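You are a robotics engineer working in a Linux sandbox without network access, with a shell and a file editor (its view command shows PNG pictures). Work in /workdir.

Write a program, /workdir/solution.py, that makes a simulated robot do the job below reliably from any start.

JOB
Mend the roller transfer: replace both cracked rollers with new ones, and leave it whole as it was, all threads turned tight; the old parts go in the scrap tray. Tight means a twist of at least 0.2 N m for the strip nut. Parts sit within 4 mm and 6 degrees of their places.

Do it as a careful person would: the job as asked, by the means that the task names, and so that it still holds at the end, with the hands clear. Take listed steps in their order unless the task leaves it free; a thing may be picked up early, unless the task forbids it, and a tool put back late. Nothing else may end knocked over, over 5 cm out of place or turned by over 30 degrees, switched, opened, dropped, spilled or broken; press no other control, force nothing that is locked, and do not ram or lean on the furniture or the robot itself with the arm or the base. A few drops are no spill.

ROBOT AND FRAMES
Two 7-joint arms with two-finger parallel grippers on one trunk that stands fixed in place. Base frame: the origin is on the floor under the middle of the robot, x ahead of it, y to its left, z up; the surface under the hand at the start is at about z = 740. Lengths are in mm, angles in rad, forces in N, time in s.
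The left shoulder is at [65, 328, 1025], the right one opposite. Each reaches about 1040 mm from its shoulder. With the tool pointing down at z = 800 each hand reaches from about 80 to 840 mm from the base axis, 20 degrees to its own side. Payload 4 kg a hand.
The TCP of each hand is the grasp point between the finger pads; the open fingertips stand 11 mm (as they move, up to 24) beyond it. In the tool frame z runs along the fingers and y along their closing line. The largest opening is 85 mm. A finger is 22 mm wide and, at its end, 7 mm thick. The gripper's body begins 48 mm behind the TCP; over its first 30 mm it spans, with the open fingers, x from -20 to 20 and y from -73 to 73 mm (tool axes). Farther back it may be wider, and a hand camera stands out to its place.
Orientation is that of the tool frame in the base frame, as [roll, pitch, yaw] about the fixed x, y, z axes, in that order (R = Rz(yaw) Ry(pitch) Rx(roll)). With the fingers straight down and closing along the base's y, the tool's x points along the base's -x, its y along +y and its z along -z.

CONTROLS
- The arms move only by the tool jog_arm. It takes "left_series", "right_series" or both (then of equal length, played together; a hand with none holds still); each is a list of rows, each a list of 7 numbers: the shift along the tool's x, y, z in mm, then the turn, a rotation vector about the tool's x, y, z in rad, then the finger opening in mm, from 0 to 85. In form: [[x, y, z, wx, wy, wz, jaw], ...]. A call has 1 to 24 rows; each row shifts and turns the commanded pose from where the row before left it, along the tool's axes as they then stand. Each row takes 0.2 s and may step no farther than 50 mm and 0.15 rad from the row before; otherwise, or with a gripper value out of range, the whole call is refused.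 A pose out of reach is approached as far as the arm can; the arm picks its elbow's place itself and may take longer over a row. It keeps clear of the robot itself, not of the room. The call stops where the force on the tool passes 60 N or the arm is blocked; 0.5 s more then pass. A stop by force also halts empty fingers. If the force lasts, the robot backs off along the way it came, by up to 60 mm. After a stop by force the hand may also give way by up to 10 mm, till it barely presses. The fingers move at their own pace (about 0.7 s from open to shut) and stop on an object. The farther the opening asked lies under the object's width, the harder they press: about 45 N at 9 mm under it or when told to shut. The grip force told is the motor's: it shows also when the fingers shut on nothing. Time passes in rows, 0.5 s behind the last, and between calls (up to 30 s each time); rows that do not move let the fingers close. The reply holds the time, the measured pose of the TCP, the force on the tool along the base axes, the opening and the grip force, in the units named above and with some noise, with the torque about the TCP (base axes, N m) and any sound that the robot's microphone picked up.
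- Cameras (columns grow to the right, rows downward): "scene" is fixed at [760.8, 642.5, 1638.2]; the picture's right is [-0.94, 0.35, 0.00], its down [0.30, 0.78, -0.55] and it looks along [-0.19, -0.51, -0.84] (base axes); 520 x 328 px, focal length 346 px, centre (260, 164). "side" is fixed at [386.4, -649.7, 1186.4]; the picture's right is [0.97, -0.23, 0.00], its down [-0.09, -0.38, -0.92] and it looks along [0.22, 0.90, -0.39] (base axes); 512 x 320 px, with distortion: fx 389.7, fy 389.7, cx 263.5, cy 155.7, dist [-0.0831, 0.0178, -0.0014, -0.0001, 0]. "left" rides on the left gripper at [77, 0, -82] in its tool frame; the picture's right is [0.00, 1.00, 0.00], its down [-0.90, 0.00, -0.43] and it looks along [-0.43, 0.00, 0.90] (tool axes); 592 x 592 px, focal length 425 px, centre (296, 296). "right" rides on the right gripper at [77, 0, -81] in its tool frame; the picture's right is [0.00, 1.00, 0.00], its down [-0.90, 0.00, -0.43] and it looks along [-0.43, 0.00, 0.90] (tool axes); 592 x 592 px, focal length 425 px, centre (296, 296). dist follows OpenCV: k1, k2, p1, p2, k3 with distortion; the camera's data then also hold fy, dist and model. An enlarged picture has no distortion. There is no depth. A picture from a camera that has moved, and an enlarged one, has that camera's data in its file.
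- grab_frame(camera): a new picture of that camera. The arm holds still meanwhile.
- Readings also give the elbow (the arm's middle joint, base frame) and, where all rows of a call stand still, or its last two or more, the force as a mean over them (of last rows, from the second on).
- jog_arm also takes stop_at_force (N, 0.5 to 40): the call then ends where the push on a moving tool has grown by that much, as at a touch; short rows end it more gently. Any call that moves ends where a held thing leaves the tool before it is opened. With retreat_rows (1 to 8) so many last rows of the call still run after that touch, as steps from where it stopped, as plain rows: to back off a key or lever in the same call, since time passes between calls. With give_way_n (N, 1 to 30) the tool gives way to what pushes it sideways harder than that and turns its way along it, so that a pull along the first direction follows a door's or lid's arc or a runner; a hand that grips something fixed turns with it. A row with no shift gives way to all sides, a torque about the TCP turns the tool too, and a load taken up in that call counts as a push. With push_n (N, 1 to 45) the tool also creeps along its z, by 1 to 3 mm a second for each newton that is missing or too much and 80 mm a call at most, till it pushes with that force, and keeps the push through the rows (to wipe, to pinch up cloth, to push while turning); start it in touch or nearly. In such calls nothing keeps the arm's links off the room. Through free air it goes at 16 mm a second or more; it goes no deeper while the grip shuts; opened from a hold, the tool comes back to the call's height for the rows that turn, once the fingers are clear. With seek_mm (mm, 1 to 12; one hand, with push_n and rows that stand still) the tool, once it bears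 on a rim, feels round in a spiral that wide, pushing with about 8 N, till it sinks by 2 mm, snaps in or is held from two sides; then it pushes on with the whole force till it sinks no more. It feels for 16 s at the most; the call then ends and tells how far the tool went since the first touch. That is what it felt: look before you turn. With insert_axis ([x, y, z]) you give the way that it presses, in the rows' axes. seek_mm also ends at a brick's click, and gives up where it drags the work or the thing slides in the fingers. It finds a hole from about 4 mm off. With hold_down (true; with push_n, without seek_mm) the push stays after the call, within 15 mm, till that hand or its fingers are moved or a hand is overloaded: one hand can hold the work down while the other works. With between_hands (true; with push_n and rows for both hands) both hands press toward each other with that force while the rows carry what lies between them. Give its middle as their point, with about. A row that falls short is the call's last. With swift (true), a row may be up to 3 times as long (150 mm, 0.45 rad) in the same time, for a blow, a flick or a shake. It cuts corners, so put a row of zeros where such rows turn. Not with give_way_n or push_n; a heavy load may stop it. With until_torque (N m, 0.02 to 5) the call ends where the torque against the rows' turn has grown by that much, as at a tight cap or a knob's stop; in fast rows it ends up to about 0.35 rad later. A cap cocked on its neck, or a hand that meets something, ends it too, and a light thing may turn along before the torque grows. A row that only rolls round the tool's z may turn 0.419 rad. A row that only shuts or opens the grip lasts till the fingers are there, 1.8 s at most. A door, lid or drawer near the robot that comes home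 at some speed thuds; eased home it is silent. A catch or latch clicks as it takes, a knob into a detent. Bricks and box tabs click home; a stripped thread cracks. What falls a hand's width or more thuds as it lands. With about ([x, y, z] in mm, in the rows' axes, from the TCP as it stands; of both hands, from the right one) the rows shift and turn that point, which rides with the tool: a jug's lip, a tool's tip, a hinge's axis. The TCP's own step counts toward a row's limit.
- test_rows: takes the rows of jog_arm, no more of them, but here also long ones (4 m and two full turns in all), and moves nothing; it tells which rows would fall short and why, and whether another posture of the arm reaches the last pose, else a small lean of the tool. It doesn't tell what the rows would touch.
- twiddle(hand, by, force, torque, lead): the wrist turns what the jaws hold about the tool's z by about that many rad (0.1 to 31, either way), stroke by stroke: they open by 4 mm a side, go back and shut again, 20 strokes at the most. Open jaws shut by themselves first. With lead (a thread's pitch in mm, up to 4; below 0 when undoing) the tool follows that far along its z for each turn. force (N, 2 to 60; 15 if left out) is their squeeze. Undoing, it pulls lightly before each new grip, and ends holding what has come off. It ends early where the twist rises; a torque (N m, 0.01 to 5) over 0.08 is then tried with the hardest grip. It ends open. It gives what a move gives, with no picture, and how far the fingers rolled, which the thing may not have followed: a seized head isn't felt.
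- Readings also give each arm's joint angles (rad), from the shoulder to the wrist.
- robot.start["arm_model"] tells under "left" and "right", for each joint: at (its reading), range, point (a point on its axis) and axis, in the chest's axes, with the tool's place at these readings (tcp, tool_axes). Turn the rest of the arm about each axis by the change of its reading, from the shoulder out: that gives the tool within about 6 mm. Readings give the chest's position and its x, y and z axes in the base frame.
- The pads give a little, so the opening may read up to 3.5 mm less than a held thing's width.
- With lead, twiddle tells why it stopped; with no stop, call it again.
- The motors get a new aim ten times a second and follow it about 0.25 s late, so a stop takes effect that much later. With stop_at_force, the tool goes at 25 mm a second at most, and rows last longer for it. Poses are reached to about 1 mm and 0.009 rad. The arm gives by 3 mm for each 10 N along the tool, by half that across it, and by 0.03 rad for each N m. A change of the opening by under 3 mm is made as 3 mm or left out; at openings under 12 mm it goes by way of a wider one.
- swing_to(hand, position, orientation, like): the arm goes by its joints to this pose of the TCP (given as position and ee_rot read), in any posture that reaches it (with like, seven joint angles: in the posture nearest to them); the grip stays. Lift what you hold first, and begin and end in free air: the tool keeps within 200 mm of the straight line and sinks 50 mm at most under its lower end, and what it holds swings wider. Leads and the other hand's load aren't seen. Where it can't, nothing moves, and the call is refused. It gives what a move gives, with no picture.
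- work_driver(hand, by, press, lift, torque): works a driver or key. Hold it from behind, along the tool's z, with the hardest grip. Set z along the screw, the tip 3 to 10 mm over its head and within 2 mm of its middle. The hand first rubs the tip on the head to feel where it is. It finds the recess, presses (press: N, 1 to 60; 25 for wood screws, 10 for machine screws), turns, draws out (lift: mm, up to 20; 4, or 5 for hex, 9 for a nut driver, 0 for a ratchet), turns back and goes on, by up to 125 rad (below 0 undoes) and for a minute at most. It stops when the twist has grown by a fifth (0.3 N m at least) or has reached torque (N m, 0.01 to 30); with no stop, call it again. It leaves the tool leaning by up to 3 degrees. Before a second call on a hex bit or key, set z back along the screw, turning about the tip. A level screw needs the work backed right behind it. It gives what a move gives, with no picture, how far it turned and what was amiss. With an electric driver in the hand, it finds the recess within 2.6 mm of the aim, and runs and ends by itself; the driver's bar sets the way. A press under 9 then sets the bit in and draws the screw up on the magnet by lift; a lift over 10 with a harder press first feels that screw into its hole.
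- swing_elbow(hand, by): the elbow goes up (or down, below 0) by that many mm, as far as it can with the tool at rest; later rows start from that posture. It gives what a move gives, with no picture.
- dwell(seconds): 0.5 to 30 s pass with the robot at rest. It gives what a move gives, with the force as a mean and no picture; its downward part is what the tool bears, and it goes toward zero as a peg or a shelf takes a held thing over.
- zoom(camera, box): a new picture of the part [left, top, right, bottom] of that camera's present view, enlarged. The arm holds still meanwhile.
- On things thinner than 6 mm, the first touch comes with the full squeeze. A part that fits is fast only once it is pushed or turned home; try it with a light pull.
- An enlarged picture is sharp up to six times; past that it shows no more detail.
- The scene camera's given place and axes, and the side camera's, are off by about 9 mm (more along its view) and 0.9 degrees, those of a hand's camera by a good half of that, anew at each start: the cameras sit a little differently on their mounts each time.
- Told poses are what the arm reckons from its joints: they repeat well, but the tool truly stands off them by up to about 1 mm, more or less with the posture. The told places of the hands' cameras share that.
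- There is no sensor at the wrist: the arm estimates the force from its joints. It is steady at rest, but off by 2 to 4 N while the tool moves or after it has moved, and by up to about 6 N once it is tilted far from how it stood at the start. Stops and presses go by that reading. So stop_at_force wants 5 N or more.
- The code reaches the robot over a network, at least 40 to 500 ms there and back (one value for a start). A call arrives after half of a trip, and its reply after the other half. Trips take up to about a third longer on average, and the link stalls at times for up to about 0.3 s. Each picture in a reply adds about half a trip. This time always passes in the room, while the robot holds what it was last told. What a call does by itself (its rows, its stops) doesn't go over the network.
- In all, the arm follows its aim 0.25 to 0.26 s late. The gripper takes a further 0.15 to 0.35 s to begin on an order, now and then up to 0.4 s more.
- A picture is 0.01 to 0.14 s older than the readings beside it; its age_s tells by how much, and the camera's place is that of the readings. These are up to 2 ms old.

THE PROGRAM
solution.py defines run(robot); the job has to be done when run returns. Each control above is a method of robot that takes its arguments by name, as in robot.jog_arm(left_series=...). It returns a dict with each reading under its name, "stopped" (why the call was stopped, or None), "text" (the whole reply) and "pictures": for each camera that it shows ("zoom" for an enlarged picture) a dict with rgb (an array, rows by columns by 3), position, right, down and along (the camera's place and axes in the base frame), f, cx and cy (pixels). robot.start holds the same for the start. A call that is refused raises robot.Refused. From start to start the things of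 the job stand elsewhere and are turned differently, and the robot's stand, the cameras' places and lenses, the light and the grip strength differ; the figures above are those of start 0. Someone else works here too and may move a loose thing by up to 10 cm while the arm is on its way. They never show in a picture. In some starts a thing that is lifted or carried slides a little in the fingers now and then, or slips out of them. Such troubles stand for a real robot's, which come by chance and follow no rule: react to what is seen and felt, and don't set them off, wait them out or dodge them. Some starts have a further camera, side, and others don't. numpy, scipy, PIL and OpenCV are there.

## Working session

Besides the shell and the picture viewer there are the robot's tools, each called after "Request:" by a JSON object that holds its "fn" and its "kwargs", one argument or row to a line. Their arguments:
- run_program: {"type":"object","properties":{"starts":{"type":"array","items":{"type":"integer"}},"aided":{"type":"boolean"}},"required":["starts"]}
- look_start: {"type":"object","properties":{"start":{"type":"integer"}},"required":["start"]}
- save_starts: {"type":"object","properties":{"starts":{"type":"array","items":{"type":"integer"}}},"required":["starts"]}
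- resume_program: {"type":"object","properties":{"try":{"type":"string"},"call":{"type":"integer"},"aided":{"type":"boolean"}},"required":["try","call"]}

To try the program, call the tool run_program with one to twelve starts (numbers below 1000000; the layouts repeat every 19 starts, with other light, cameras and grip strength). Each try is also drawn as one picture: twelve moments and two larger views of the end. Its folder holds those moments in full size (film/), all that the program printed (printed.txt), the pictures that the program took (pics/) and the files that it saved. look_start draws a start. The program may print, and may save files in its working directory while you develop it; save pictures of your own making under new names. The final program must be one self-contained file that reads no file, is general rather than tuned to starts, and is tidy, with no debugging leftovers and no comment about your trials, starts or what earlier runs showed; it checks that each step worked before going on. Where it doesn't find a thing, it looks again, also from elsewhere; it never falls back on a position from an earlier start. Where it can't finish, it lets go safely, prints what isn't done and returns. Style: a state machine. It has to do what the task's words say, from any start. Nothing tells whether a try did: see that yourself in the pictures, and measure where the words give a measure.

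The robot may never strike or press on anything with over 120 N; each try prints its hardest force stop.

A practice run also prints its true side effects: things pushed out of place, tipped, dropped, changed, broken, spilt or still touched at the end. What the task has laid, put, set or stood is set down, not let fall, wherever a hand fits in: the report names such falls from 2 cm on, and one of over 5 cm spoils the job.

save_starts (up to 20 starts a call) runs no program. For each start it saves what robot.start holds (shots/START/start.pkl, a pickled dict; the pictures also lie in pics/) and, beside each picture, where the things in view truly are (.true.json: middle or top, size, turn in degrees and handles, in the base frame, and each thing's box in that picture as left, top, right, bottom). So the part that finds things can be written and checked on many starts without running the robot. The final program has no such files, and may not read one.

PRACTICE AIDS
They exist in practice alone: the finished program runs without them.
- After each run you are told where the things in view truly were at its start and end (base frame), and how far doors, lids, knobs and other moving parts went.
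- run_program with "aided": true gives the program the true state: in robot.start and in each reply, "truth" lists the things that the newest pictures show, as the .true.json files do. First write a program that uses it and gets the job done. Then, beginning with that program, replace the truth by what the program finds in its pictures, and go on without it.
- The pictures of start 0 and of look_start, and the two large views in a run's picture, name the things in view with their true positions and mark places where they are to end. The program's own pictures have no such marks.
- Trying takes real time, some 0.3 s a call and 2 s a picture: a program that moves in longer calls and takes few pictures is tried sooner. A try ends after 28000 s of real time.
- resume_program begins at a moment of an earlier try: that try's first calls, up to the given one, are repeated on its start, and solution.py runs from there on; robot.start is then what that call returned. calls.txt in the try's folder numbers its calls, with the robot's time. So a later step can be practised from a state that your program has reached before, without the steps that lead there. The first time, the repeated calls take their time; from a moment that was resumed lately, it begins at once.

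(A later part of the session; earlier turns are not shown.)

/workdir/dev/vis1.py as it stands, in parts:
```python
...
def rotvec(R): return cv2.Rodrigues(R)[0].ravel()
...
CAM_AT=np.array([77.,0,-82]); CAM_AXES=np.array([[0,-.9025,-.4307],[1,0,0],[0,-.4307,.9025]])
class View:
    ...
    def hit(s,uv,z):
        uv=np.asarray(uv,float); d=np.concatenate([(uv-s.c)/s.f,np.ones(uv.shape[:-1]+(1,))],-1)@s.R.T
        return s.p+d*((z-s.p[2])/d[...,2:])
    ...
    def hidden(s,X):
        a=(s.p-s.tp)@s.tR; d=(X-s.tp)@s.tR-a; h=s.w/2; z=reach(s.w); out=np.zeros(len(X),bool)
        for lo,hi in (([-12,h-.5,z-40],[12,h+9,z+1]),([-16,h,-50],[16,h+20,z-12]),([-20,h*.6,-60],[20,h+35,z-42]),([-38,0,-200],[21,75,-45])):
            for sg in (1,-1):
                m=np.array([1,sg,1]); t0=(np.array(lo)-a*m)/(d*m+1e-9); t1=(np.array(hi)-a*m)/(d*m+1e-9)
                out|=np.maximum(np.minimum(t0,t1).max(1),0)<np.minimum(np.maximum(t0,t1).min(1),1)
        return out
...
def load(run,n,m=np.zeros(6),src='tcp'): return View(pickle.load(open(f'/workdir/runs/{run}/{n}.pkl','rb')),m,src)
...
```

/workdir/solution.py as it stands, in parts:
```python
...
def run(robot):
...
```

```bash
cd /workdir; cat dev/vis1.py; cat dev/t_cal.py; cat dev/mont.py; sed -n '/^def run/,$p' solution.py
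```

```text
import numpy as np, cv2, pickle
np.set_printoptions(precision=2, suppress=True, linewidth=200)
UP=np.array([0,0,1.])
def rot(v): return cv2.Rodrigues(np.asarray(v,float))[0]
def rotvec(R): return cv2.Rodrigues(R)[0].ravel()
def Rz(a): return rot([0,0,a])
def unit(v): return v/(np.linalg.norm(v,axis=-1,keepdims=True)+1e-12)
def reach(w): return float(np.interp(w, [0, 14, 26, 40, 60, 85], [24.2, 24.2, 24., 22.6, 18.9, 11.]))
CAM_AT=np.array([77.,0,-82]); CAM_AXES=np.array([[0,-.9025,-.4307],[1,0,0],[0,-.4307,.9025]])
class View:
    def __init__(s,p,mount=np.zeros(6),src='tcp'):
        s.rgb=p['rgb'].astype(np.float32); s.f=p['f']; s.c=np.array([p['cx'],p['cy']],float)
        A=np.stack([p['right'],p['down'],p['along']],1); u,_,vt=np.linalg.svd(A); s.R0=u@vt
        s.tR=s.R0@CAM_AXES.T; s.tp=p['tool'][0]; s.w=p['width']
        s.p0=s.tp+s.tR@CAM_AT if src=='tcp' else np.array(p['position'],float)
        s.set(mount); s.maps={}; s.raw=p; s.zoom=s.f/424.8
    def set(s,m): s.R=s.R0@rot(m[3:]); s.p=s.p0+s.R0@m[:3]
    def project(s,X):
        d=(np.asarray(X,float)-s.p)@s.R
        return s.c+s.f*d[...,:2]/d[...,2:]
    def hit(s,uv,z):
        uv=np.asarray(uv,float); d=np.concatenate([(uv-s.c)/s.f,np.ones(uv.shape[:-1]+(1,))],-1)@s.R.T
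        return s.p+d*((z-s.p[2])/d[...,2:])
    def bird(s,z,x0,x1,y0,y1,res):
        xs=np.arange(x0,x1,res); ys=np.arange(y0,y1,res); X,Y=np.meshgrid(xs,ys,indexing='ij')
        uv=(s.project(np.stack([X,Y,np.full_like(X,z)],-1))-0.5).astype(np.float32)
        return cv2.remap(s.rgb,uv[...,0],uv[...,1],cv2.INTER_CUBIC).clip(0,255).astype(np.uint8)
    def map(s,k):
        if k not in s.maps:
            r,g,b=cv2.split(cv2.GaussianBlur(s.rgb,(0,0),0.6*s.zoom**.5))
            s.maps[k]={'green':lambda:g-(r+b)/2-0.3*np.maximum(r-b,0),'white':lambda:b,'grey':lambda:(r+g+b)/3,'dark':lambda:-r}[k]()
        return s.maps[k]
    def hidden(s,X):
        a=(s.p-s.tp)@s.tR; d=(X-s.tp)@s.tR-a; h=s.w/2; z=reach(s.w); out=np.zeros(len(X),bool)
        for lo,hi in (([-12,h-.5,z-40],[12,h+9,z+1]),([-16,h,-50],[16,h+20,z-12]),([-20,h*.6,-60],[20,h+35,z-42]),([-38,0,-200],[21,75,-45])):
            for sg in (1,-1):
                m=np.array([1,sg,1]); t0=(np.array(lo)-a*m)/(d*m+1e-9); t1=(np.array(hi)-a*m)/(d*m+1e-9)
                out|=np.maximum(np.minimum(t0,t1).max(1),0)<np.minimum(np.maximum(t0,t1).min(1),1)
        return out
    def edges(s,key,P,T,N,span):
        uv=s.project(P); t=unit(s.project(P+0.2*T)-uv); n=np.stack([t[:,1],-t[:,0]],1)
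        n*=np.sign(((s.project(P+0.2*N)-uv)*n).sum(1))[:,None]
        k=s.zoom**.5; step=0.5*k; m=int(np.ceil(span/step)); o=np.arange(-m-3,m+4)*step
        pts=(uv[:,None,None]+o[None,:,None,None]*n[:,None,None]+(np.array([-1.2,0,1.2])*k)[None,None,:,None]*t[:,None,None]-0.5).astype(np.float32).reshape(len(P),-1,2)
        prof=cv2.remap(s.map(key),pts[...,0],pts[...,1],cv2.INTER_LINEAR,borderMode=cv2.BORDER_REPLICATE).reshape(len(P),-1,3).mean(2)
        fall=prof[:,:-4]-prof[:,4:]
        peak=(fall[:,1:-1]>=fall[:,:-2])&(fall[:,1:-1]>fall[:,2:])
        i=np.argmax(np.where(peak,fall[:,1:-1],0)/(1+(o[3:-3]/span)**2),1)+1; j=np.arange(len(P))
        a,b,c=fall[j,i-1],fall[j,i],fall[j,i+1]
        d=o[i+2]+step*np.clip(0.5*(a-c)/np.minimum(a-2*b+c,-1e-6),-1,1)
        H,W=s.rgb.shape[:2]
        seen=(uv>3).all(1)&(uv<[W-3,H-3]).all(1)&~s.hidden(P)&((P-s.p)@s.R[:,2]>20)
        return uv+d[:,None]*n,n,np.where(peak[j,i-1]&seen,b,0),seen
def load(run,n,m=np.zeros(6),src='tcp'): return View(pickle.load(open(f'/workdir/runs/{run}/{n}.pkl','rb')),m,src)
def seg(a,b,out,n):
    a,b=np.array(a,float),np.array(b,float); t=(np.arange(n)+.5)/n
    return a+t[:,None]*(b-a),np.tile(unit(b-a),(n,1)),np.tile(np.array(out,float),(n,1))
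def ring(c,r,n,sign=1):
    a=np.arange(n)*2*np.pi/n; e=np.stack([np.cos(a),np.sin(a),0*a],1)
    return np.array(c,float)+r*e,np.cross(UP,e),sign*e
def join(parts): return tuple(np.concatenate(x) for x in zip(*parts))
def place(e,p,R): return e[0]@R.T+p,e[1]@R.T,e[2]@R.T
def strip_top(hl=145,hw=7,hole=133,r=3.3,mid=False):
    P=[seg([s*hw,-hl+3,0],[s*hw,hl-3,0],[s,0,0],36) for s in(1,-1)]+[seg([-hw+2,s*hl,0],[hw-2,s*hl,0],[0,s,0],5) for s in(1,-1)]
    P+=[ring([0,y,0],r,12,-1) for y in ((-hole,0,hole) if mid else (-hole,hole))]
    return join(P)
def fit(views,model,x,sigma,spans=(8,4,2,1.5),floor=5.):
    """model(x,view)->list of (key,P,T,N)"""
    x=np.array(x,float); x0=x.copy(); sigma=np.array(sigma,float); h=np.minimum(sigma*1e-2,1e-3)
    for span in spans:
        obs=[[v.edges(k,P,T,N,span*v.zoom) for k,P,T,N in model(x,v)] for v in views]
        def res(x): return np.concatenate([((v.project(e[1])-o[0])*o[1]).sum(1)/v.zoom**.5 for v,ob in zip(views,obs) for e,o in zip(model(x,v),ob)])
        w0=np.concatenate([np.clip(o[2]/floor-1,0,1) for ob in obs for o in ob]); seen=np.concatenate([o[3] for ob in obs for o in ob])
        r=res(x); J=np.stack([(res(x+h[i]*np.eye(len(x))[i])-r)/h[i] for i in range(len(x))],1); dx=np.zeros(len(x))
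        for scale in (span,span/2,span/3,span/4,span/4):
            w=w0/(1+((r+J@dx)/scale)**2)**2/0.5**2
            A=(J*w[:,None]).T@J+np.diag(sigma**-2.)
            dx=-np.linalg.solve(A,(J*w[:,None]).T@r+(x-x0)/sigma**2)
        x+=dx
    r=res(x); good=(w0>0)&(np.abs(r)<1)
    return x,dict(n=int(good.sum()),frac=round(good.sum()/max(1,seen.sum()),2),rms=round(float(np.sqrt((r[good]**2).mean())) if good.any() else 9,2),sd=np.sqrt(np.diag(np.linalg.inv(A))))
def draw(v,es,name=None,scale=2):
    im=cv2.resize(v.rgb.clip(0,255).astype(np.uint8)[...,::-1],None,fx=scale,fy=scale,interpolation=cv2.INTER_CUBIC)
    for k,P,T,N in es:
        for u,h in zip(v.project(P),v.hidden(P)): cv2.circle(im,tuple(int(round(c)) for c in (u*scale-.5)*16),16,(255,0,0) if h else (0,0,255),-1,cv2.LINE_AA,4)
    if name: cv2.imwrite(name,im)
    return im
import sys; sys.path.insert(0,'dev')
from vis1 import *
S=strip_top(); M={}
for run,O in (('009_start4',[570,50]),('009_start9',[570,150]),('009_start2',[570,50])):
    V=[load(run,'cal%d'%k) for k in range(9)]
    def model(x,v):
        v.set(x[:6]); R=Rz(x[9])
        if len(x)>10: v.f=424.8*(1+x[10])
        return [('green',)+place(S,x[6:9]+R@[s*69,0,0],R) for s in(1,-1)]
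    x=np.r_[np.zeros(6),O,798,0]
    x,i=fit(V[:2],model,x,[4,4,4,.008,.008,.008,1,1,1,.01],spans=(20,14,8,4,2))
    sg=[4,4,8,.01,.01,.01,10,10,10,.03]
    x,i=fit(V,model,x,sg,spans=(14,8,4,3,2,2))
    print(run,x[:3],np.degrees(x[3:6]),x[6:9],np.degrees(x[9]).round(2),i['n'],i['frac'],i['rms'])
    xx,i=fit(V,model,np.r_[x,0],sg+[.02],spans=(3,2,2)); print('   with f',xx[:3],np.degrees(xx[3:6]),xx[6:9],xx[10]*100,i['rms'])
    for v in V: v.f=424.8
    for sub in ([0,3,4],[1,5,6],[2,5,6],[1,2,5,6]):
        xx,i=fit([V[k] for k in sub],model,x,sg,spans=(3,2,2)); print('   ',sub,xx[:3],np.degrees(xx[3:6]),xx[6:9])
    M[run]=x
    for n in ('cal1','cal2','park1'):
        v=load(run,n,x[:6]); v.hidden=lambda X: np.zeros(len(X),bool)
        def fm(y,v):
            out=[]
            for s in (1,-1):
                h=s*(v.w/2+y[3])+y[1]; z=reach(v.w)+y[2]
                out+= [seg([11+y[0],h+s,z],[11+y[0],h+s*5,z],[0,0,1],8),seg([9+y[0],h,z],[-9+y[0],h,z],[0,0,1],12),seg([-11+y[0],h,z-3],[-11+y[0],h,z-30],[-1,0,0],14)]
            return [('dark',)+place(join(out),v.tp,v.tR)]
        y,i=fit([v],fm,np.zeros(4),[3,3,3,1],spans=(8,4,2)); print('    finger',n,v.w,y,i)
        if n=='cal1': draw(v,fm(y,v)+model(x,v),'v/t.png')
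pickle.dump(M,open('dev/mounts.pkl','wb'))
import sys,cv2,numpy as np
# usage: mont.py cols size dir names...
cols=int(sys.argv[1]); size=int(sys.argv[2]); d=sys.argv[3]
ims=[]
for n in sys.argv[4:]:
    im=cv2.imread(f'{d}/{n}.png'); im=cv2.resize(im,(size,int(size*im.shape[0]/im.shape[1])),interpolation=cv2.INTER_AREA); cv2.putText(im,n[-24:],(4,16),0,0.55,(0,255,255),1); ims.append(im)
while len(ims)%cols: ims.append(np.zeros_like(ims[0]))
cv2.imwrite('v/t.png',np.vstack([np.hstack(ims[i:i+cols]) for i in range(0,len(ims),cols)]))
def run(robot):
    t0=time.time()
    L,R=arms(robot)
    O=np.array([570.,50,0]); tray=np.array([542.,356,0]); ty=np.radians(-71+90)
    for k,y in enumerate((66,-66)):
        c=O+[0,y,777]; T=tool(0,lean_for(L,c,0)); p=c-T[:,2]*18
        L.go(p+UP*80,T,jaw=37); L.pic('ca%d'%k); L.go(p,stop_at_force=10); L.rep('roller'); L.grip(0); L.rep('grip')
        L.go(p+UP*15,step=4); L.rep('lift'); L.go(p+UP*60); L.pic('ch%d'%k)
        T2=tool(ty+np.pi/2-np.pi,0.2); q=tray+Rz(ty)@[0,0,0]+Rz(ty+np.pi/2)@[0,25-50*k,0]+[0,0,757]; p2=q-T2[:,2]*18
        L.go(p2+UP*80,T2); L.pic('ct%d'%k); L.go(p2+UP*8); L.go(p2-UP*8,step=3,stop_at_force=6); L.rep('down'); L.grip(36); L.go(p2+UP*90); L.pic('cd%d'%k)
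    L.go([450,400,1000],tool(0,0))
    R.swing(O+[0,-250,1000],tool(0,0.2))
    for k,y in enumerate((66,-66)):
        c=O+[30,-263.5-52.5*k,765]; T=tool(0,lean_for(R,c,0)); p=c-T[:,2]*18
        R.go(p+UP*100,T,jaw=40); R.pic('na%d'%k); R.go(p+UP*30); R.go(p,stop_at_force=10); R.rep('new'); R.grip(0); R.rep('grip'); R.go(p+UP*15,step=4); R.rep('lift'); R.go(p+UP*75); R.pic('nh%d'%k)
        c=O+[0,y,777]; T2=tool(0,lean_for(R,c,0)); print('lean',lean_for(R,c,0)); T2=T; p=c-T2[:,2]*18+[1.0*k,2*k,0]
        R.go(p+UP*60,T2); R.pic('nb%d'%k); R.go(p+UP*22); R.pic('nc%d'%k); R.go(p-UP*4,step=2,stop_at_force=8); R.rep('in'); R.grip(37); R.go(p+UP*70); R.pic('nd%d'%k)
    R.go([350,-450,1050])
    for k,(src,x) in enumerate((([420,49.5,746],69),([369,50,746],-69))):
        T=tool(-np.pi/2,0.3); c=np.array(src)+UP; p=c-T[:,2]*20
        L.go(p+UP*100,T,jaw=30); L.pic('ta%d'%k); L.go(p+UP*20); L.go(p,stop_at_force=10); L.grip(0); L.rep('grip'); L.go(p+UP*80); L.pic('th%d'%k)
        p=O+[x,0,793]-T[:,2]*20
        L.go(p+UP*34); L.pic('tb%d'%k); L.go(p-UP*3,step=2,stop_at_force=8); L.rep('in (z should be %.1f)'%p[2]); L.pic('tc%d'%k); truth(L,('guide strip',))
        L.grip(28); L.go(p+UP*60); truth(L,('guide strip',))
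    for k,(src,x) in enumerate((([450,250,748],69),([398,250,748],-69))):
        c=O+[x,0,806]; head=np.arctan2(c[1]-330,c[0]-60)
        T=tool(0,0); p=np.array(src)-T[:,2]*20
        L.go(p+UP*100,T,jaw=40); L.pic('ua%d'%k); L.go(p+UP*20); L.go(p,stop_at_force=10); L.grip(0); L.rep('grip'); L.go(p+UP*90)
        T=tool(head+2.2,0); p=c-T[:,2]*20
        L.go(p+UP*35,T); L.pic('ub%d'%k);  L.go(p+UP*16); L.go(p,step=1.5,stop_at_force=6); L.rep('on stud'); L.pic('uc%d'%k)
        L.go(L.cp-UP*1.5); L.rep('press')
        for i in range(11):
            r=L.play(spin(L,c,-4.4,-0.7,astep=0.15 ),until_torque=0.25); L.rep('do %d'%i); truth(L,near=c)
            if r['stopped']: break
            P=[(L.cp,L.cR,36)]; P+=spin(L,c,4.4,frm=P[-1]); P+=[(P[-1][0],P[-1][1],0)]
            L.play(P,swift=True)
        for i in range(12 if k==0 else 25):
            L.play(spin(L,c,-0.04)); L.rep('  tight %d'%i); extra(L.st)
            if i%3==2: truth(L,near=c)
        L.grip(40); L.go(L.cp+UP*60,tool(0,0)); truth(L,near=c)
    print('wall',time.time()-t0)
```

```bash
cd /workdir; cat shots/0/pics/*scene*.true.json | head -c 4000; ls shots/0/pics; python3 dev/mont.py 4 480 shots $(for i in 0 1 2 3 4 5 6 7 8 9 10 11; do ls shots/$i/pics/*scene.png | sed 's/shots\///; s/.png//'; done)
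```

```text
{"time_s": 0.0, "things": [{"name": "white roller", "centre": [620.0, 260.0, 777.0], "size": [26.0, 150.0, 26.0], "yaw": -90.0, "tilt": 0, "foot_top_z": [764.0, 790.0], "box": [236, 203, 280, 227]}, {"name": "white roller", "centre": [650.0, -114.0, 765.0], "size": [26.0, 150.0, 26.0], "yaw": -90.0, "tilt": 11, "foot_top_z": [750.0, 780.0], "box": [190, 114, 230, 132]}, {"name": "white roller", "centre": [620.0, 172.0, 777.0], "size": [26.0, 150.0, 26.0], "yaw": -90.0, "tilt": 0, "foot_top_z": [764.0, 790.0], "box": [226, 178, 268, 199]}, {"name": "white roller", "centre": [620.0, 128.0, 777.0], "size": [26.0, 150.0, 26.0], "yaw": -90.0, "tilt": 0, "foot_top_z": [764.0, 790.0], "box": [221, 166, 263, 186]}, {"name": "white roller", "centre": [650.0, -166.0, 765.0], "size": [26.0, 150.0, 26.0], "yaw": -90.0, "tilt": 11, "foot_top_z": [750.0, 780.0], "box": [184, 103, 225, 120]}, {"name": "white roller", "centre": [620.0, 40.0, 777.0], "size": [26.0, 150.0, 26.0], "yaw": -90.0, "tilt": 0, "foot_top_z": [764.0, 790.0], "box": [212, 144, 252, 163]}, {"name": "guide strip", "centre": [551.0, 150.0, 792.0], "size": [290.0, 14.0, 12.0], "yaw": -90.0, "tilt": 0, "foot_top_z": [786.0, 798.0], "box": [248, 134, 289, 217]}, {"name": "guide strip", "centre": [689.0, 150.0, 792.0], "size": [290.0, 14.0, 12.0], "yaw": -90.0, "tilt": 0, "foot_top_z": [786.0, 798.0], "box": [205, 147, 241, 234]}, {"name": "strip nut", "centre": [551.0, 150.0, 805.0], "size": [26.0, 26.0, 15.0], "yaw": -90.0, "tilt": 0, "foot_top_z": [798.0, 813.0], "box": [262, 165, 272, 174]}, {"name": "strip nut", "centre": [689.0, 150.0, 805.0], "size": [26.0, 26.0, 15.0], "yaw": -90.0, "tilt": 0, "foot_top_z": [798.0, 813.0], "box": [216, 179, 226, 189]}, {"name": "cracked roller", "centre": [620.0, 216.0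, 777.0], "size": [26.0, 150.0, 26.0], "yaw": -90.0, "tilt": 0, "foot_top_z": [764.0, 790.0], "box": [231, 190, 274, 213]}, {"name": "cracked roller", "centre": [620.0, 84.0, 777.0], "size": [26.0, 150.0, 26.0], "yaw": -90.0, "tilt": 0, "foot_top_z": [764.0, 790.0], "box": [217, 155, 257, 175]}, {"name": "scrap tray", "top": [551.0, 470.0, 744.0], "size": [134.0, 194.0], "yaw": -103.0}, {"name": "scrap tray", "centre": [551.0, 470.0, 760.0], "size": [140.0, 200.0, 40.0], "yaw": -103.0, "tilt": 0, "foot_top_z": [740.0, 780.0], "box": [270, 246, 362, 317]}]}000_left.json
000_left.png
000_left.true.json
000_right.json
000_right.png
000_right.true.json
000_scene.json
000_scene.png
000_scene.true.json
000_side.json
000_side.png
000_side.true.json
```

View /workdir/v/t.png

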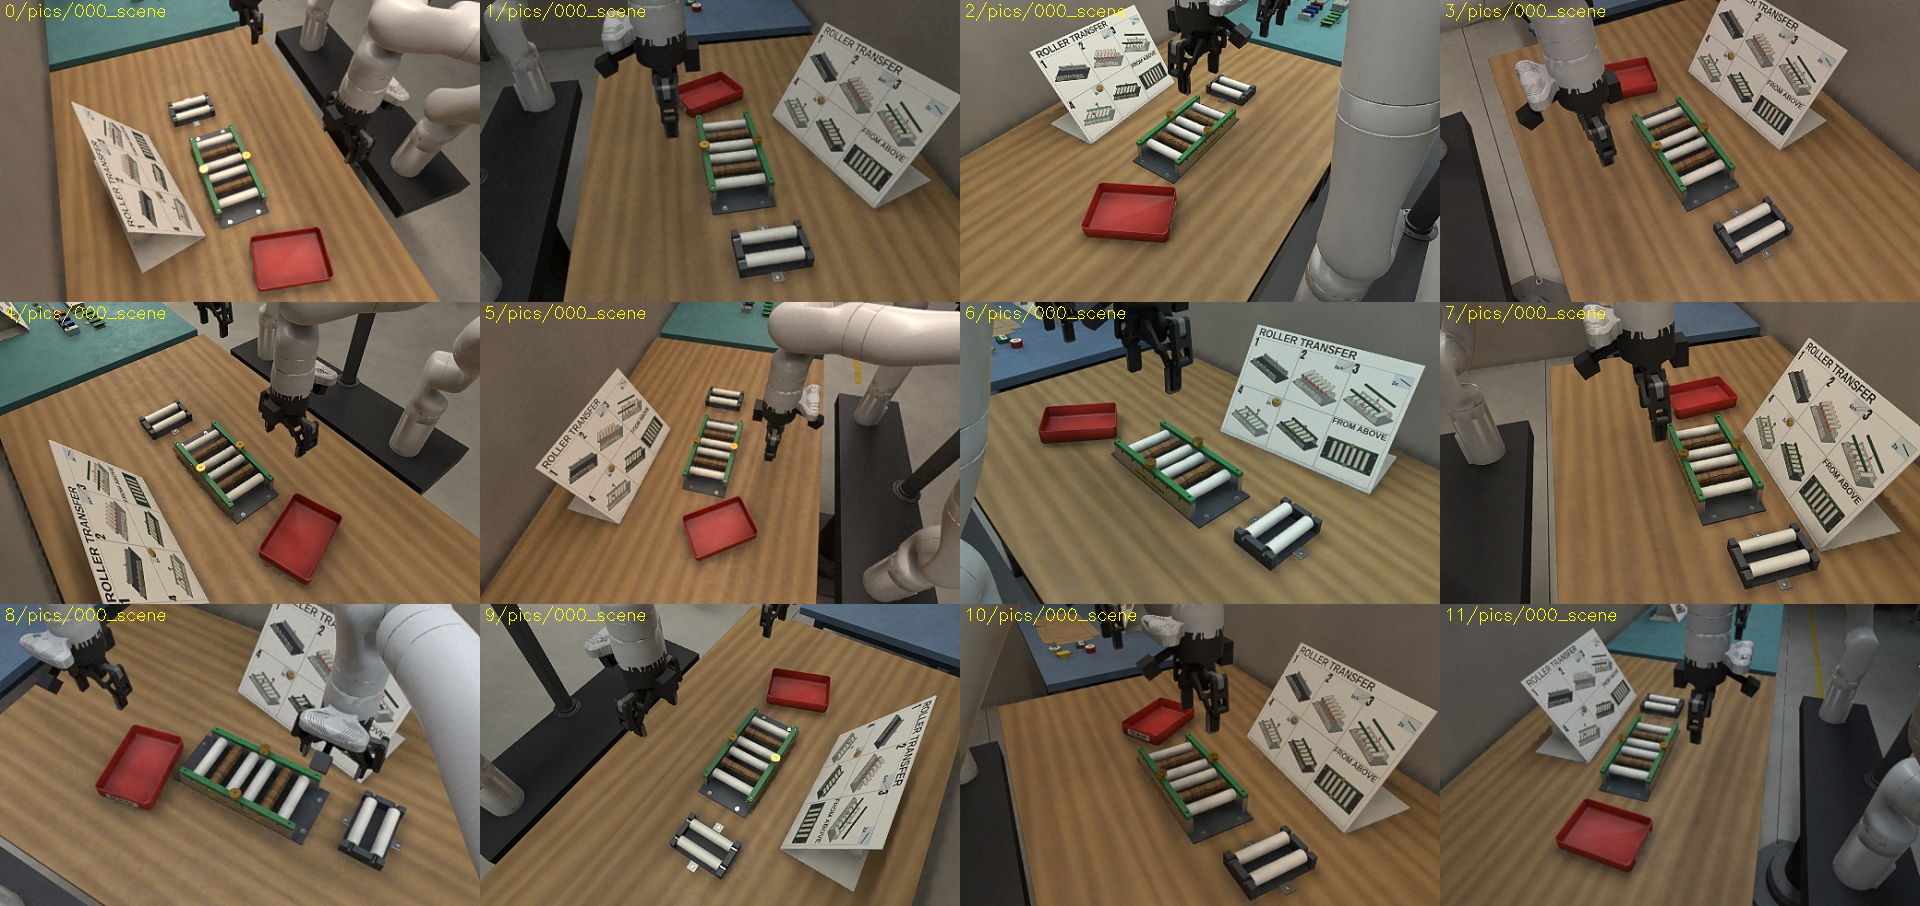

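```bash
cd /workdir; python3 dev/mont.py 4 480 runs/010_start4 ca0 ch0 ct0 cd1 na0 nh0 nb0 nc0 nd1 ta0 th0 tb0 ua0 ub0 uc0 ub1; cp v/t.png v/t1.png; python3 dev/mont.py 4 480 runs/009_start9 cal0 cal1 cal2 cal5 held0 heldz0 park0 park1 sa0 saz0 sh0 sp1 bare0 bare1 barez1_stud barez1_pin
```

```text
(no output)
```

View /workdir/v/t1.png

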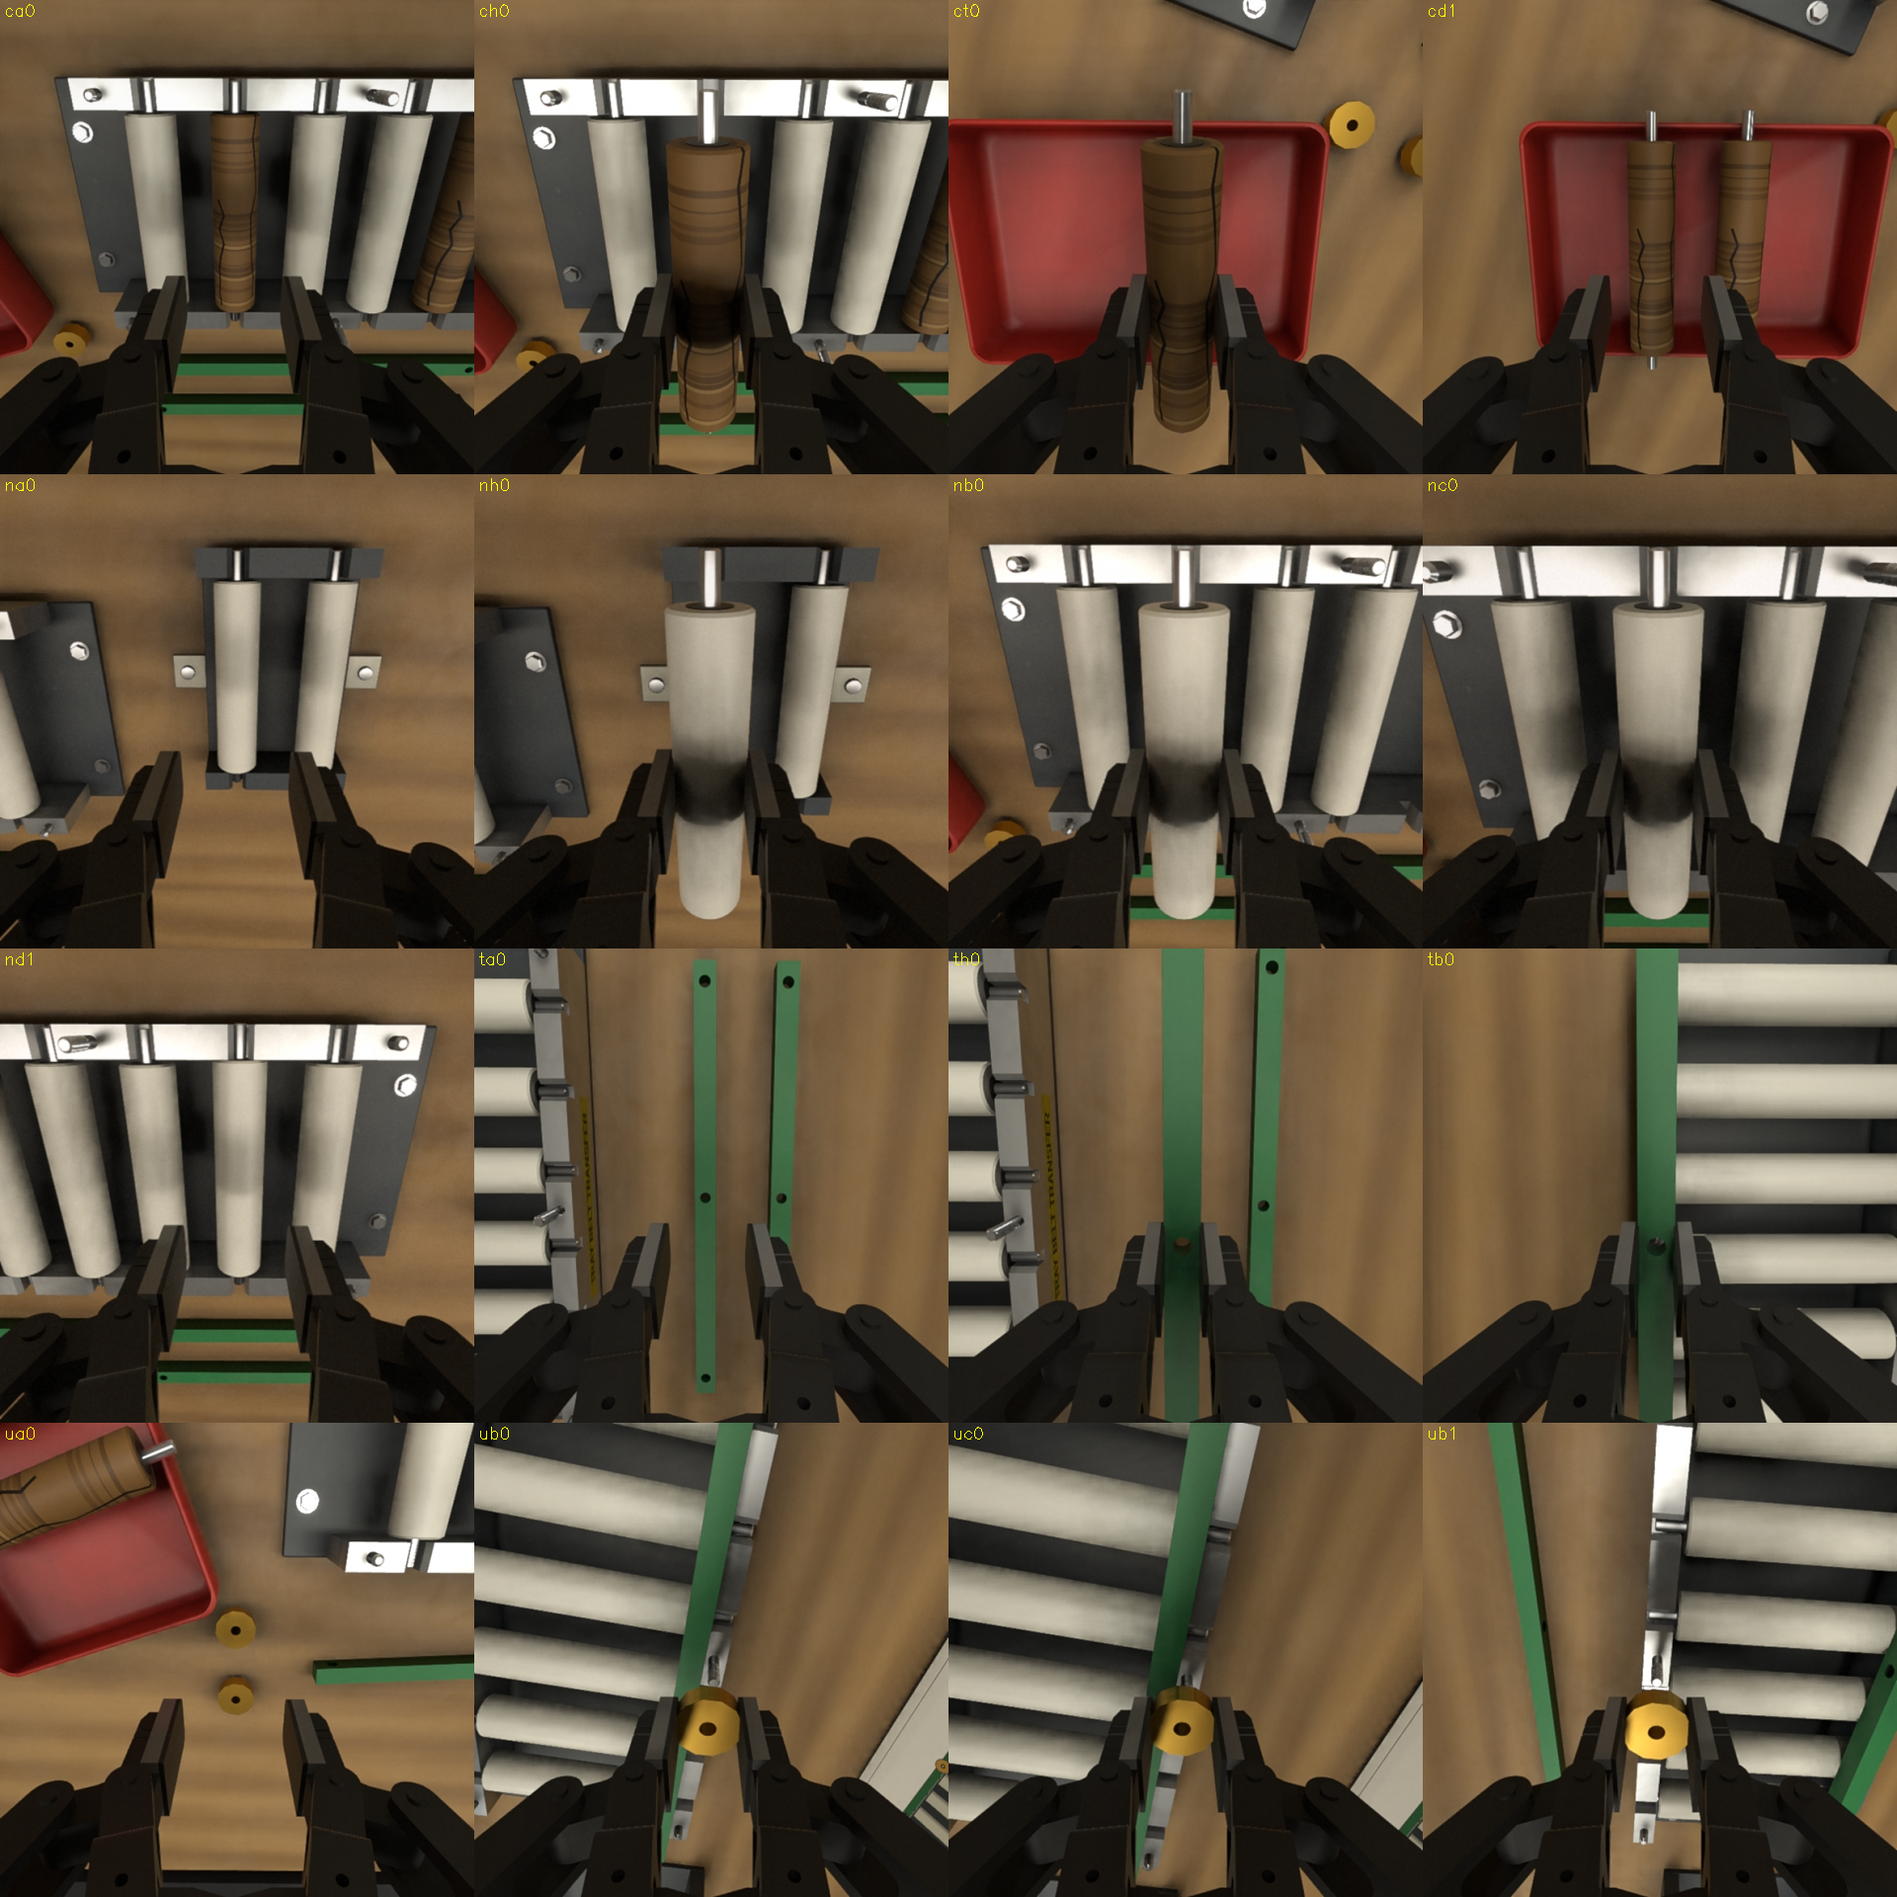

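View /workdir/v/t.png

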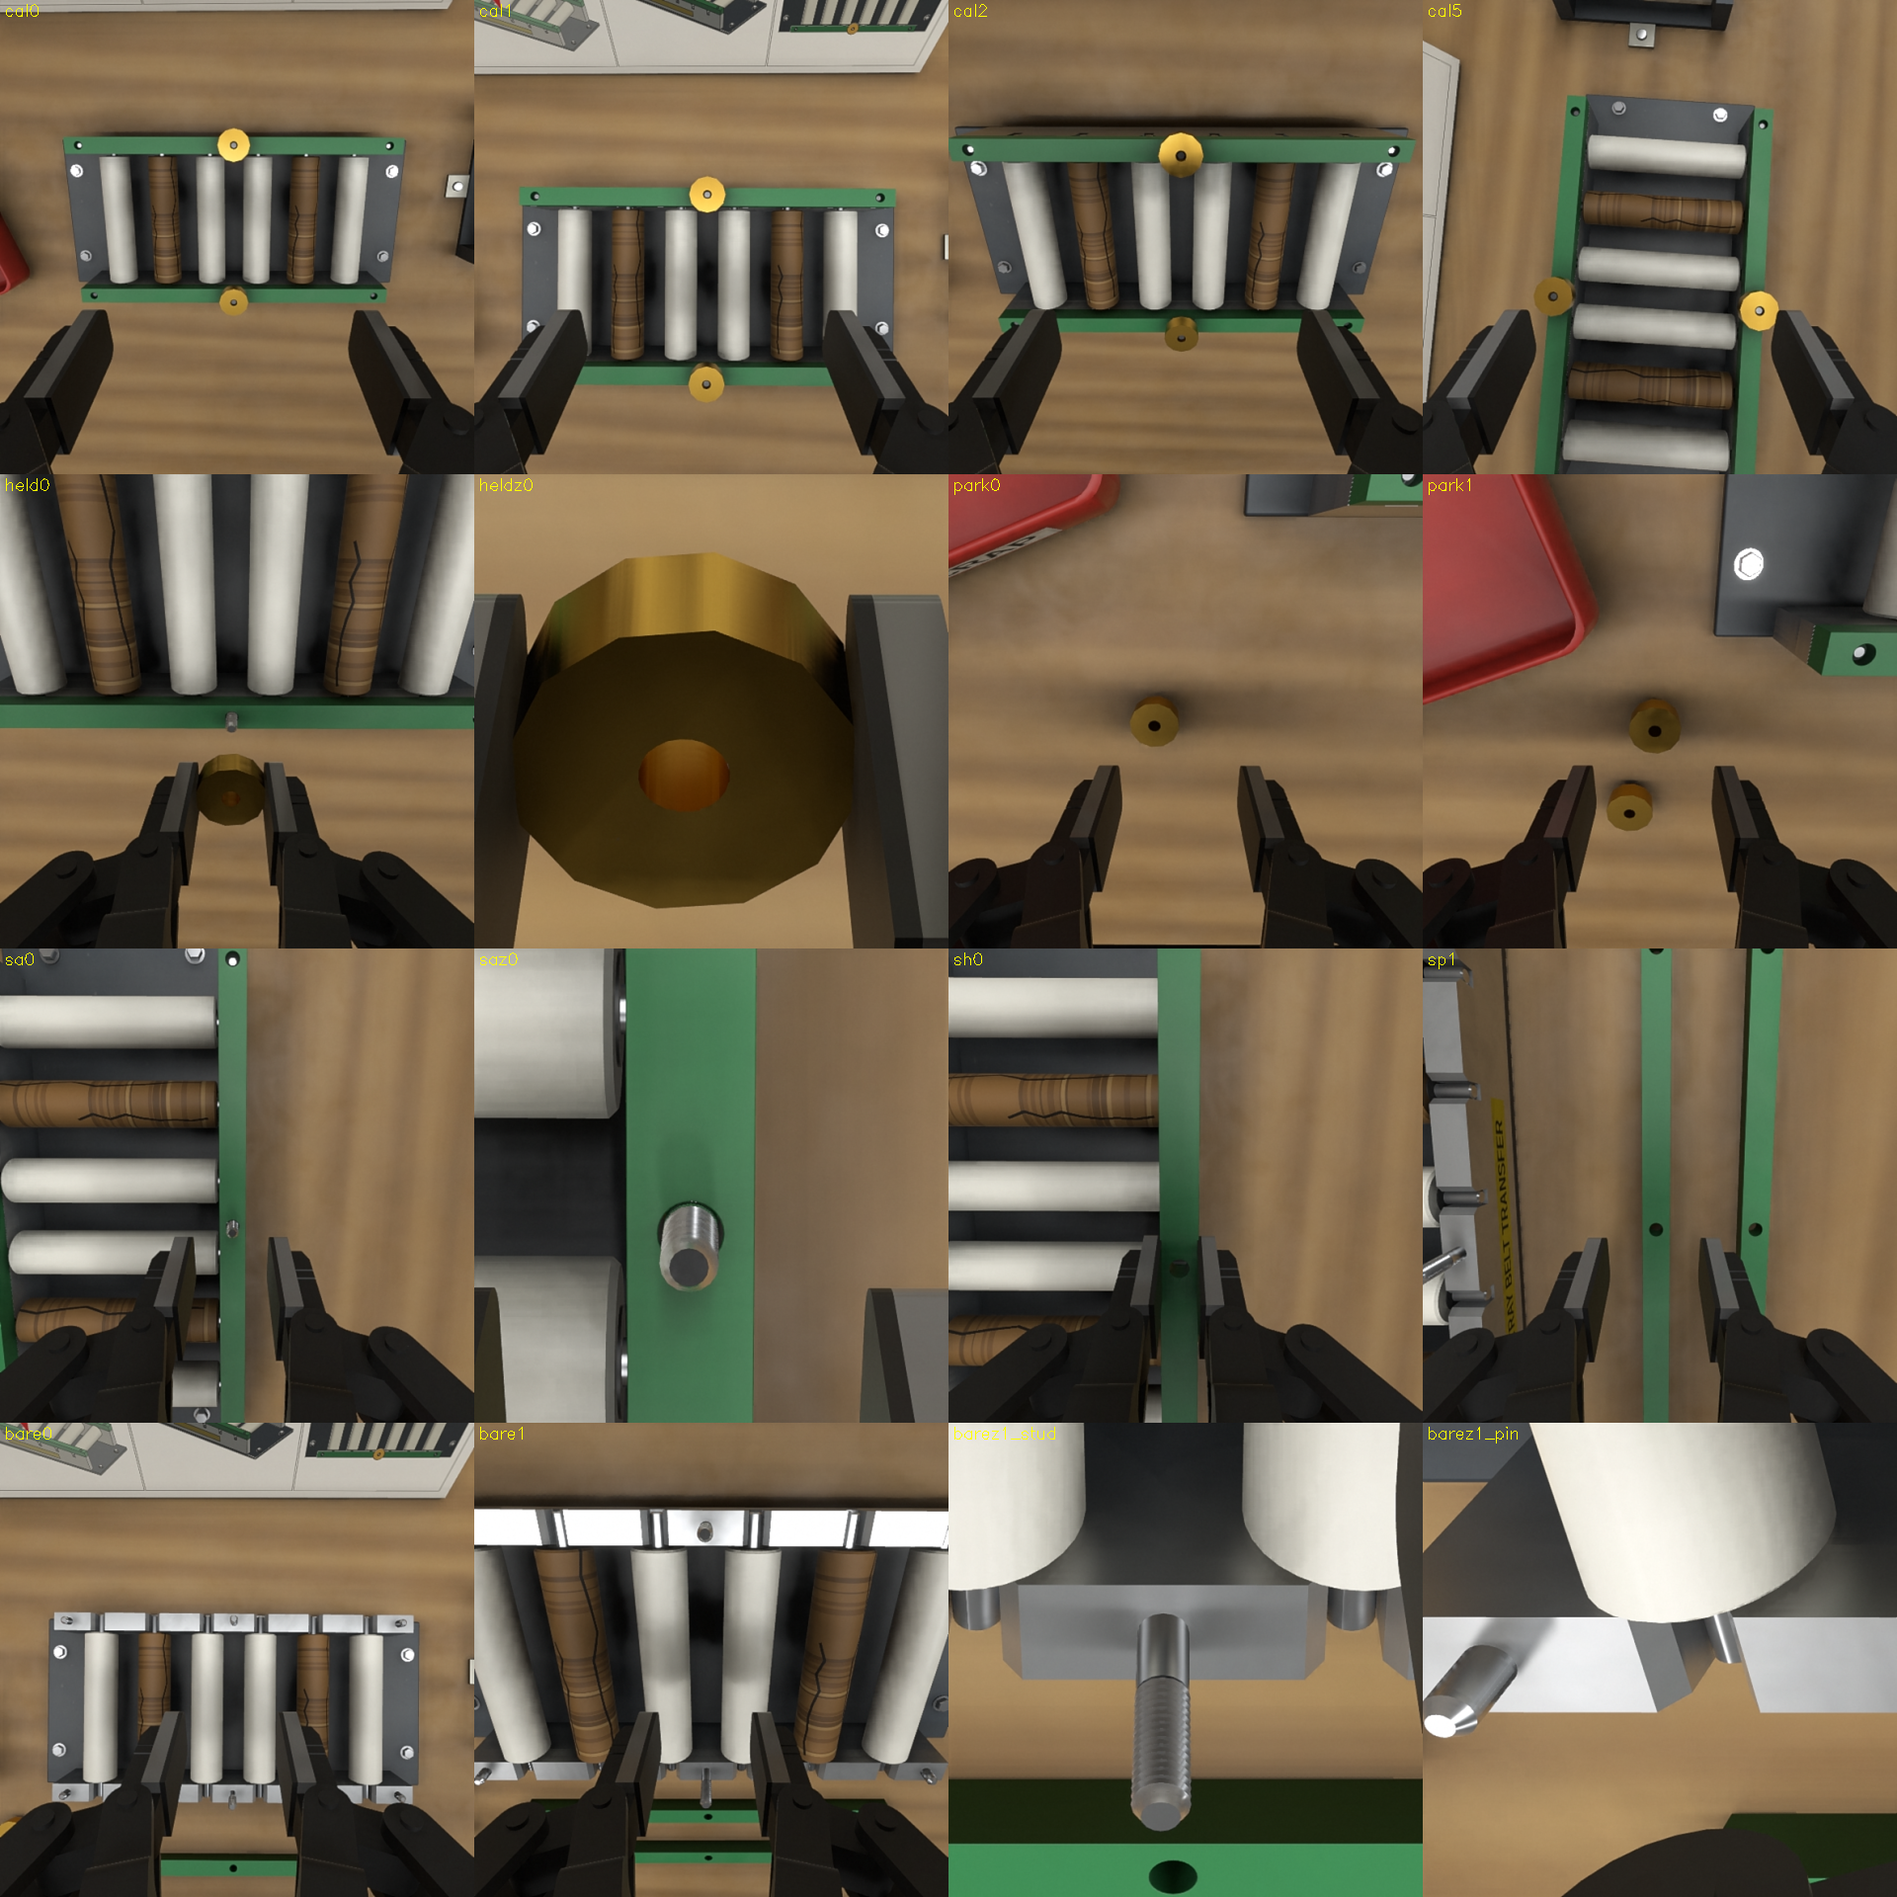

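```bash
cd /workdir; cat > /tmp/a.py <<'E'
import sys,glob; sys.path.insert(0,'dev')
from vis1 import *
from scipy.spatial.transform import Rotation as Rot
for s in range(19):
    st=pickle.load(open(f'shots/{s}/start.pkl','rb')); o=[]
    for h in('left','right'):
        p=st['pictures'][h]; R=Rot.from_euler('xyz',st[h+'_ee_rot']).as_matrix(); A=np.stack([p['right'],p['down'],p['along']],1)
        o+=[R.T@(np.array(p['position'])-st[h+'_position']), np.degrees(rotvec((R@CAM_AXES).T@A)), round(p['f'],1), p['rgb'].shape[:2], np.median(p['rgb'][:300].reshape(-1,3),0)]
    print(s,*o)
for run in('009_start4','009_start9','010_start4'):
    D={}
    for f in sorted(glob.glob(f'runs/{run}/*.pkl')):
        p=pickle.load(open(f,'rb')); R=p['tool'][1]; A=np.stack([p['right'],p['down'],p['along']],1)
        D.setdefault(p['hand'],[]).append(np.r_[np.array(p['position'])-p['tool'][0]-R@CAM_AT,1000*rotvec((R@CAM_AXES).T@A)])
    for h,d in D.items(): d=np.array(d); print(run,h,d.mean(0),d.std(0),np.abs(d-d.mean(0)).max(0))
ims=[]
for run,n in(('009_start9','cal1'),('009_start9','park1'),('009_start9','held0'),('009_start9','sh0'),('010_start4','nh0'),('010_start4','ta0')):
    v=load(run,n,pickle.load(open('dev/mounts.pkl','rb'))['009_start'+run[-1]][:6]*(n!='nh0'))
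    uv=np.stack(np.meshgrid(np.arange(592),np.arange(592)),-1).reshape(-1,2)
    h=v.hidden(v.hit(uv,740)).reshape(592,592); im=(255*(v.rgb/255)**.6).astype(np.uint8)[...,::-1].copy()
    cv2.drawContours(im,cv2.findContours(h.astype(np.uint8),cv2.RETR_LIST,cv2.CHAIN_APPROX_NONE)[0],-1,(0,0,255),1); ims.append(im); print(v.w)
cv2.imwrite('v/t.png',np.vstack([np.hstack(ims[:3]),np.hstack(ims[3:])]))
E
python3 /tmp/a.py
```

```text
0 [ 76.04   0.56 -82.05] [ 0.05 -0.08  0.03] 424.8 (592, 592) [159. 127.  92.] [ 76.8   -0.32 -81.7 ] [-0.03 -0.07  0.03] 424.8 (592, 592) [154. 126.  95.]
1 [ 76.8    0.92 -81.7 ] [-0.06 -0.03  0.04] 424.8 (592, 592) [125.  99.  70.] [ 76.64  -0.32 -81.85] [-0.01 -0.08  0.09] 424.8 (592, 592) [114.  94.  71.]
2 [ 75.7   -0.25 -81.6 ] [-0.01 -0.03  0.15] 424.8 (592, 592) [156. 128.  95.] [ 77.1   -0.34 -81.8 ] [ 0.01 -0.08  0.1 ] 424.8 (592, 592) [148. 121.  86.]
3 [ 76.24   1.1  -81.85] [-0.01  0.15 -0.01] 424.8 (592, 592) [128. 101.  74.] [ 76.6   -0.78 -81.6 ] [ 0.01  0.15 -0.02] 424.8 (592, 592) [142. 117.  86.]
4 [ 75.56  -1.11 -82.33] [-0.02  0.02 -0.07] 424.8 (592, 592) [135.  99.  68.] [ 77.6   -0.12 -81.7 ] [-0.04 -0.02 -0.05] 424.8 (592, 592) [123.  95.  63.]
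5 [ 75.1    0.29 -80.  ] [-0.09  0.02 -0.03] 424.8 (592, 592) [110.  81.  53.] [ 76.94  -0.58 -81.45] [-0.04  0.07  0.02] 424.8 (592, 592) [116.  91.  69.]
6 [ 76.5    0.71 -81.9 ] [-0.07  0.11 -0.07] 424.8 (592, 592) [132. 113.  85.] [ 76.94  -0.79 -81.85] [-0.05  0.09 -0.11] 424.8 (592, 592) [146. 126.  96.]
7 [ 75.9    1.23 -82.  ] [ 0.04 -0.06 -0.  ] 424.8 (592, 592) [131. 103.  71.] [ 76.9   -0.78 -81.7 ] [ 0.06  0.02 -0.04] 424.8 (592, 592) [122.  96.  64.]
8 [ 78.04   0.27 -81.96] [ 0.03 -0.17 -0.02] 424.8 (592, 592) [106.  86.  61.] [ 76.54   0.08 -81.95] [ 0.02 -0.09 -0.04] 424.8 (592, 592) [128. 108.  82.]
9 [ 77.5    0.37 -81.8 ] [-0.02 -0.   -0.04] 424.8 (592, 592) [134. 107.  77.] [ 76.6   0.2 -81.8] [-0.01  0.05 -0.11] 424.8 (592, 592) [134. 108.  76.]
10 [ 77.24  -1.11 -81.85] [ 0.14  0.   -0.07] 424.8 (592, 592) [115.  90.  62.] [ 76.7    0.59 -81.7 ] [ 0.1  -0.06 -0.06] 424.8 (592, 592) [93. 74. 50.]
11 [ 75.7  -0.6 -81.9] [ 0.03 -0.1  -0.02] 424.8 (592, 592) [119. 101.  78.] [ 77.5    0.18 -81.9 ] [ 0.01 -0.09 -0.01] 424.8 (592, 592) [128. 106.  81.]
12 [ 77.1   -1.14 -82.  ] [ 0.02 -0.09 -0.02] 424.8 (592, 592) [122. 114.  89.] [ 76.74   0.42 -81.75] [-0.01 -0.08 -0.04] 424.8 (592, 592) [144. 114.  80.]
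13 [ 78.    -0.57 -82.2 ] [-0.01 -0.01  0.03] 424.8 (592, 592) [128. 105.  72.] [ 76.4    0.51 -81.9 ] [-0.05 -0.08 -0.05] 424.8 (592, 592) [129. 109.  74.]
14 [ 75.4    0.49 -81.9 ] [-0.03  0.02  0.04] 424.8 (592, 592) [140. 117.  81.] [ 76.94  -0.64 -81.85] [ 0.01  0.03 -0.02] 424.8 (592, 592) [136. 114.  79.]
15 [ 78.04  -0.41 -82.16] [0.08 0.07 0.01] 424.8 (592, 592) [133. 106.  76.] [ 76.42   0.58 -81.78] [ 0.16  0.05 -0.03] 424.8 (592, 592) [105.  84.  59.]
16 [ 75.64  -0.12 -82.05] [-0.04  0.04 -0.06] 424.8 (592, 592) [128. 101.  78.] [ 77.6  -0.3 -82. ] [-0.1   0.11 -0.09] 424.8 (592, 592) [112.  94.  69.]
17 [ 76.2   -1.62 -82.  ] [0.04 0.03 0.01] 424.8 (592, 592) [141. 121.  90.] [ 77.12   0.72 -81.58] [ 0.03 -0.08 -0.05] 424.8 (592, 592) [165. 140. 107.]
18 [ 77.9    0.78 -82.1 ] [ 0.01  0.06 -0.03] 424.8 (592, 592) [119.  96.  67.] [ 76.4    0.31 -81.5 ] [-0.04  0.01 -0.07] 424.8 (592, 592) [121.  99.  67.]
009_start4 left [ 1.21 -0.93  0.03  1.32  0.12 -0.92] [0.33 0.39 0.28 1.01 1.53 1.73] [0.88 1.3  0.63 2.37 3.08 8.56]
009_start9 left [-0.86  0.28 -0.2   0.9  -0.01 -1.7 ] [0.37 0.34 0.66 0.93 1.66 1.52] [1.24 1.15 1.51 2.72 5.14 3.24]
010_start4 left [ 1.33 -1.01  0.15  0.96  0.35 -0.46] [0.31 0.34 0.44 1.89 1.78 1.61] [0.65 0.74 1.26 5.1  4.17 3.44]
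010_start4 right [-0.65  0.06 -0.09  1.43  0.19 -0.85] [0.21 0.27 0.35 0.81 1.09 1.49] [0.47 0.45 0.71 1.46 2.36 2.65]
85.3
45.2
25.6
14.0
25.6
30.4
```

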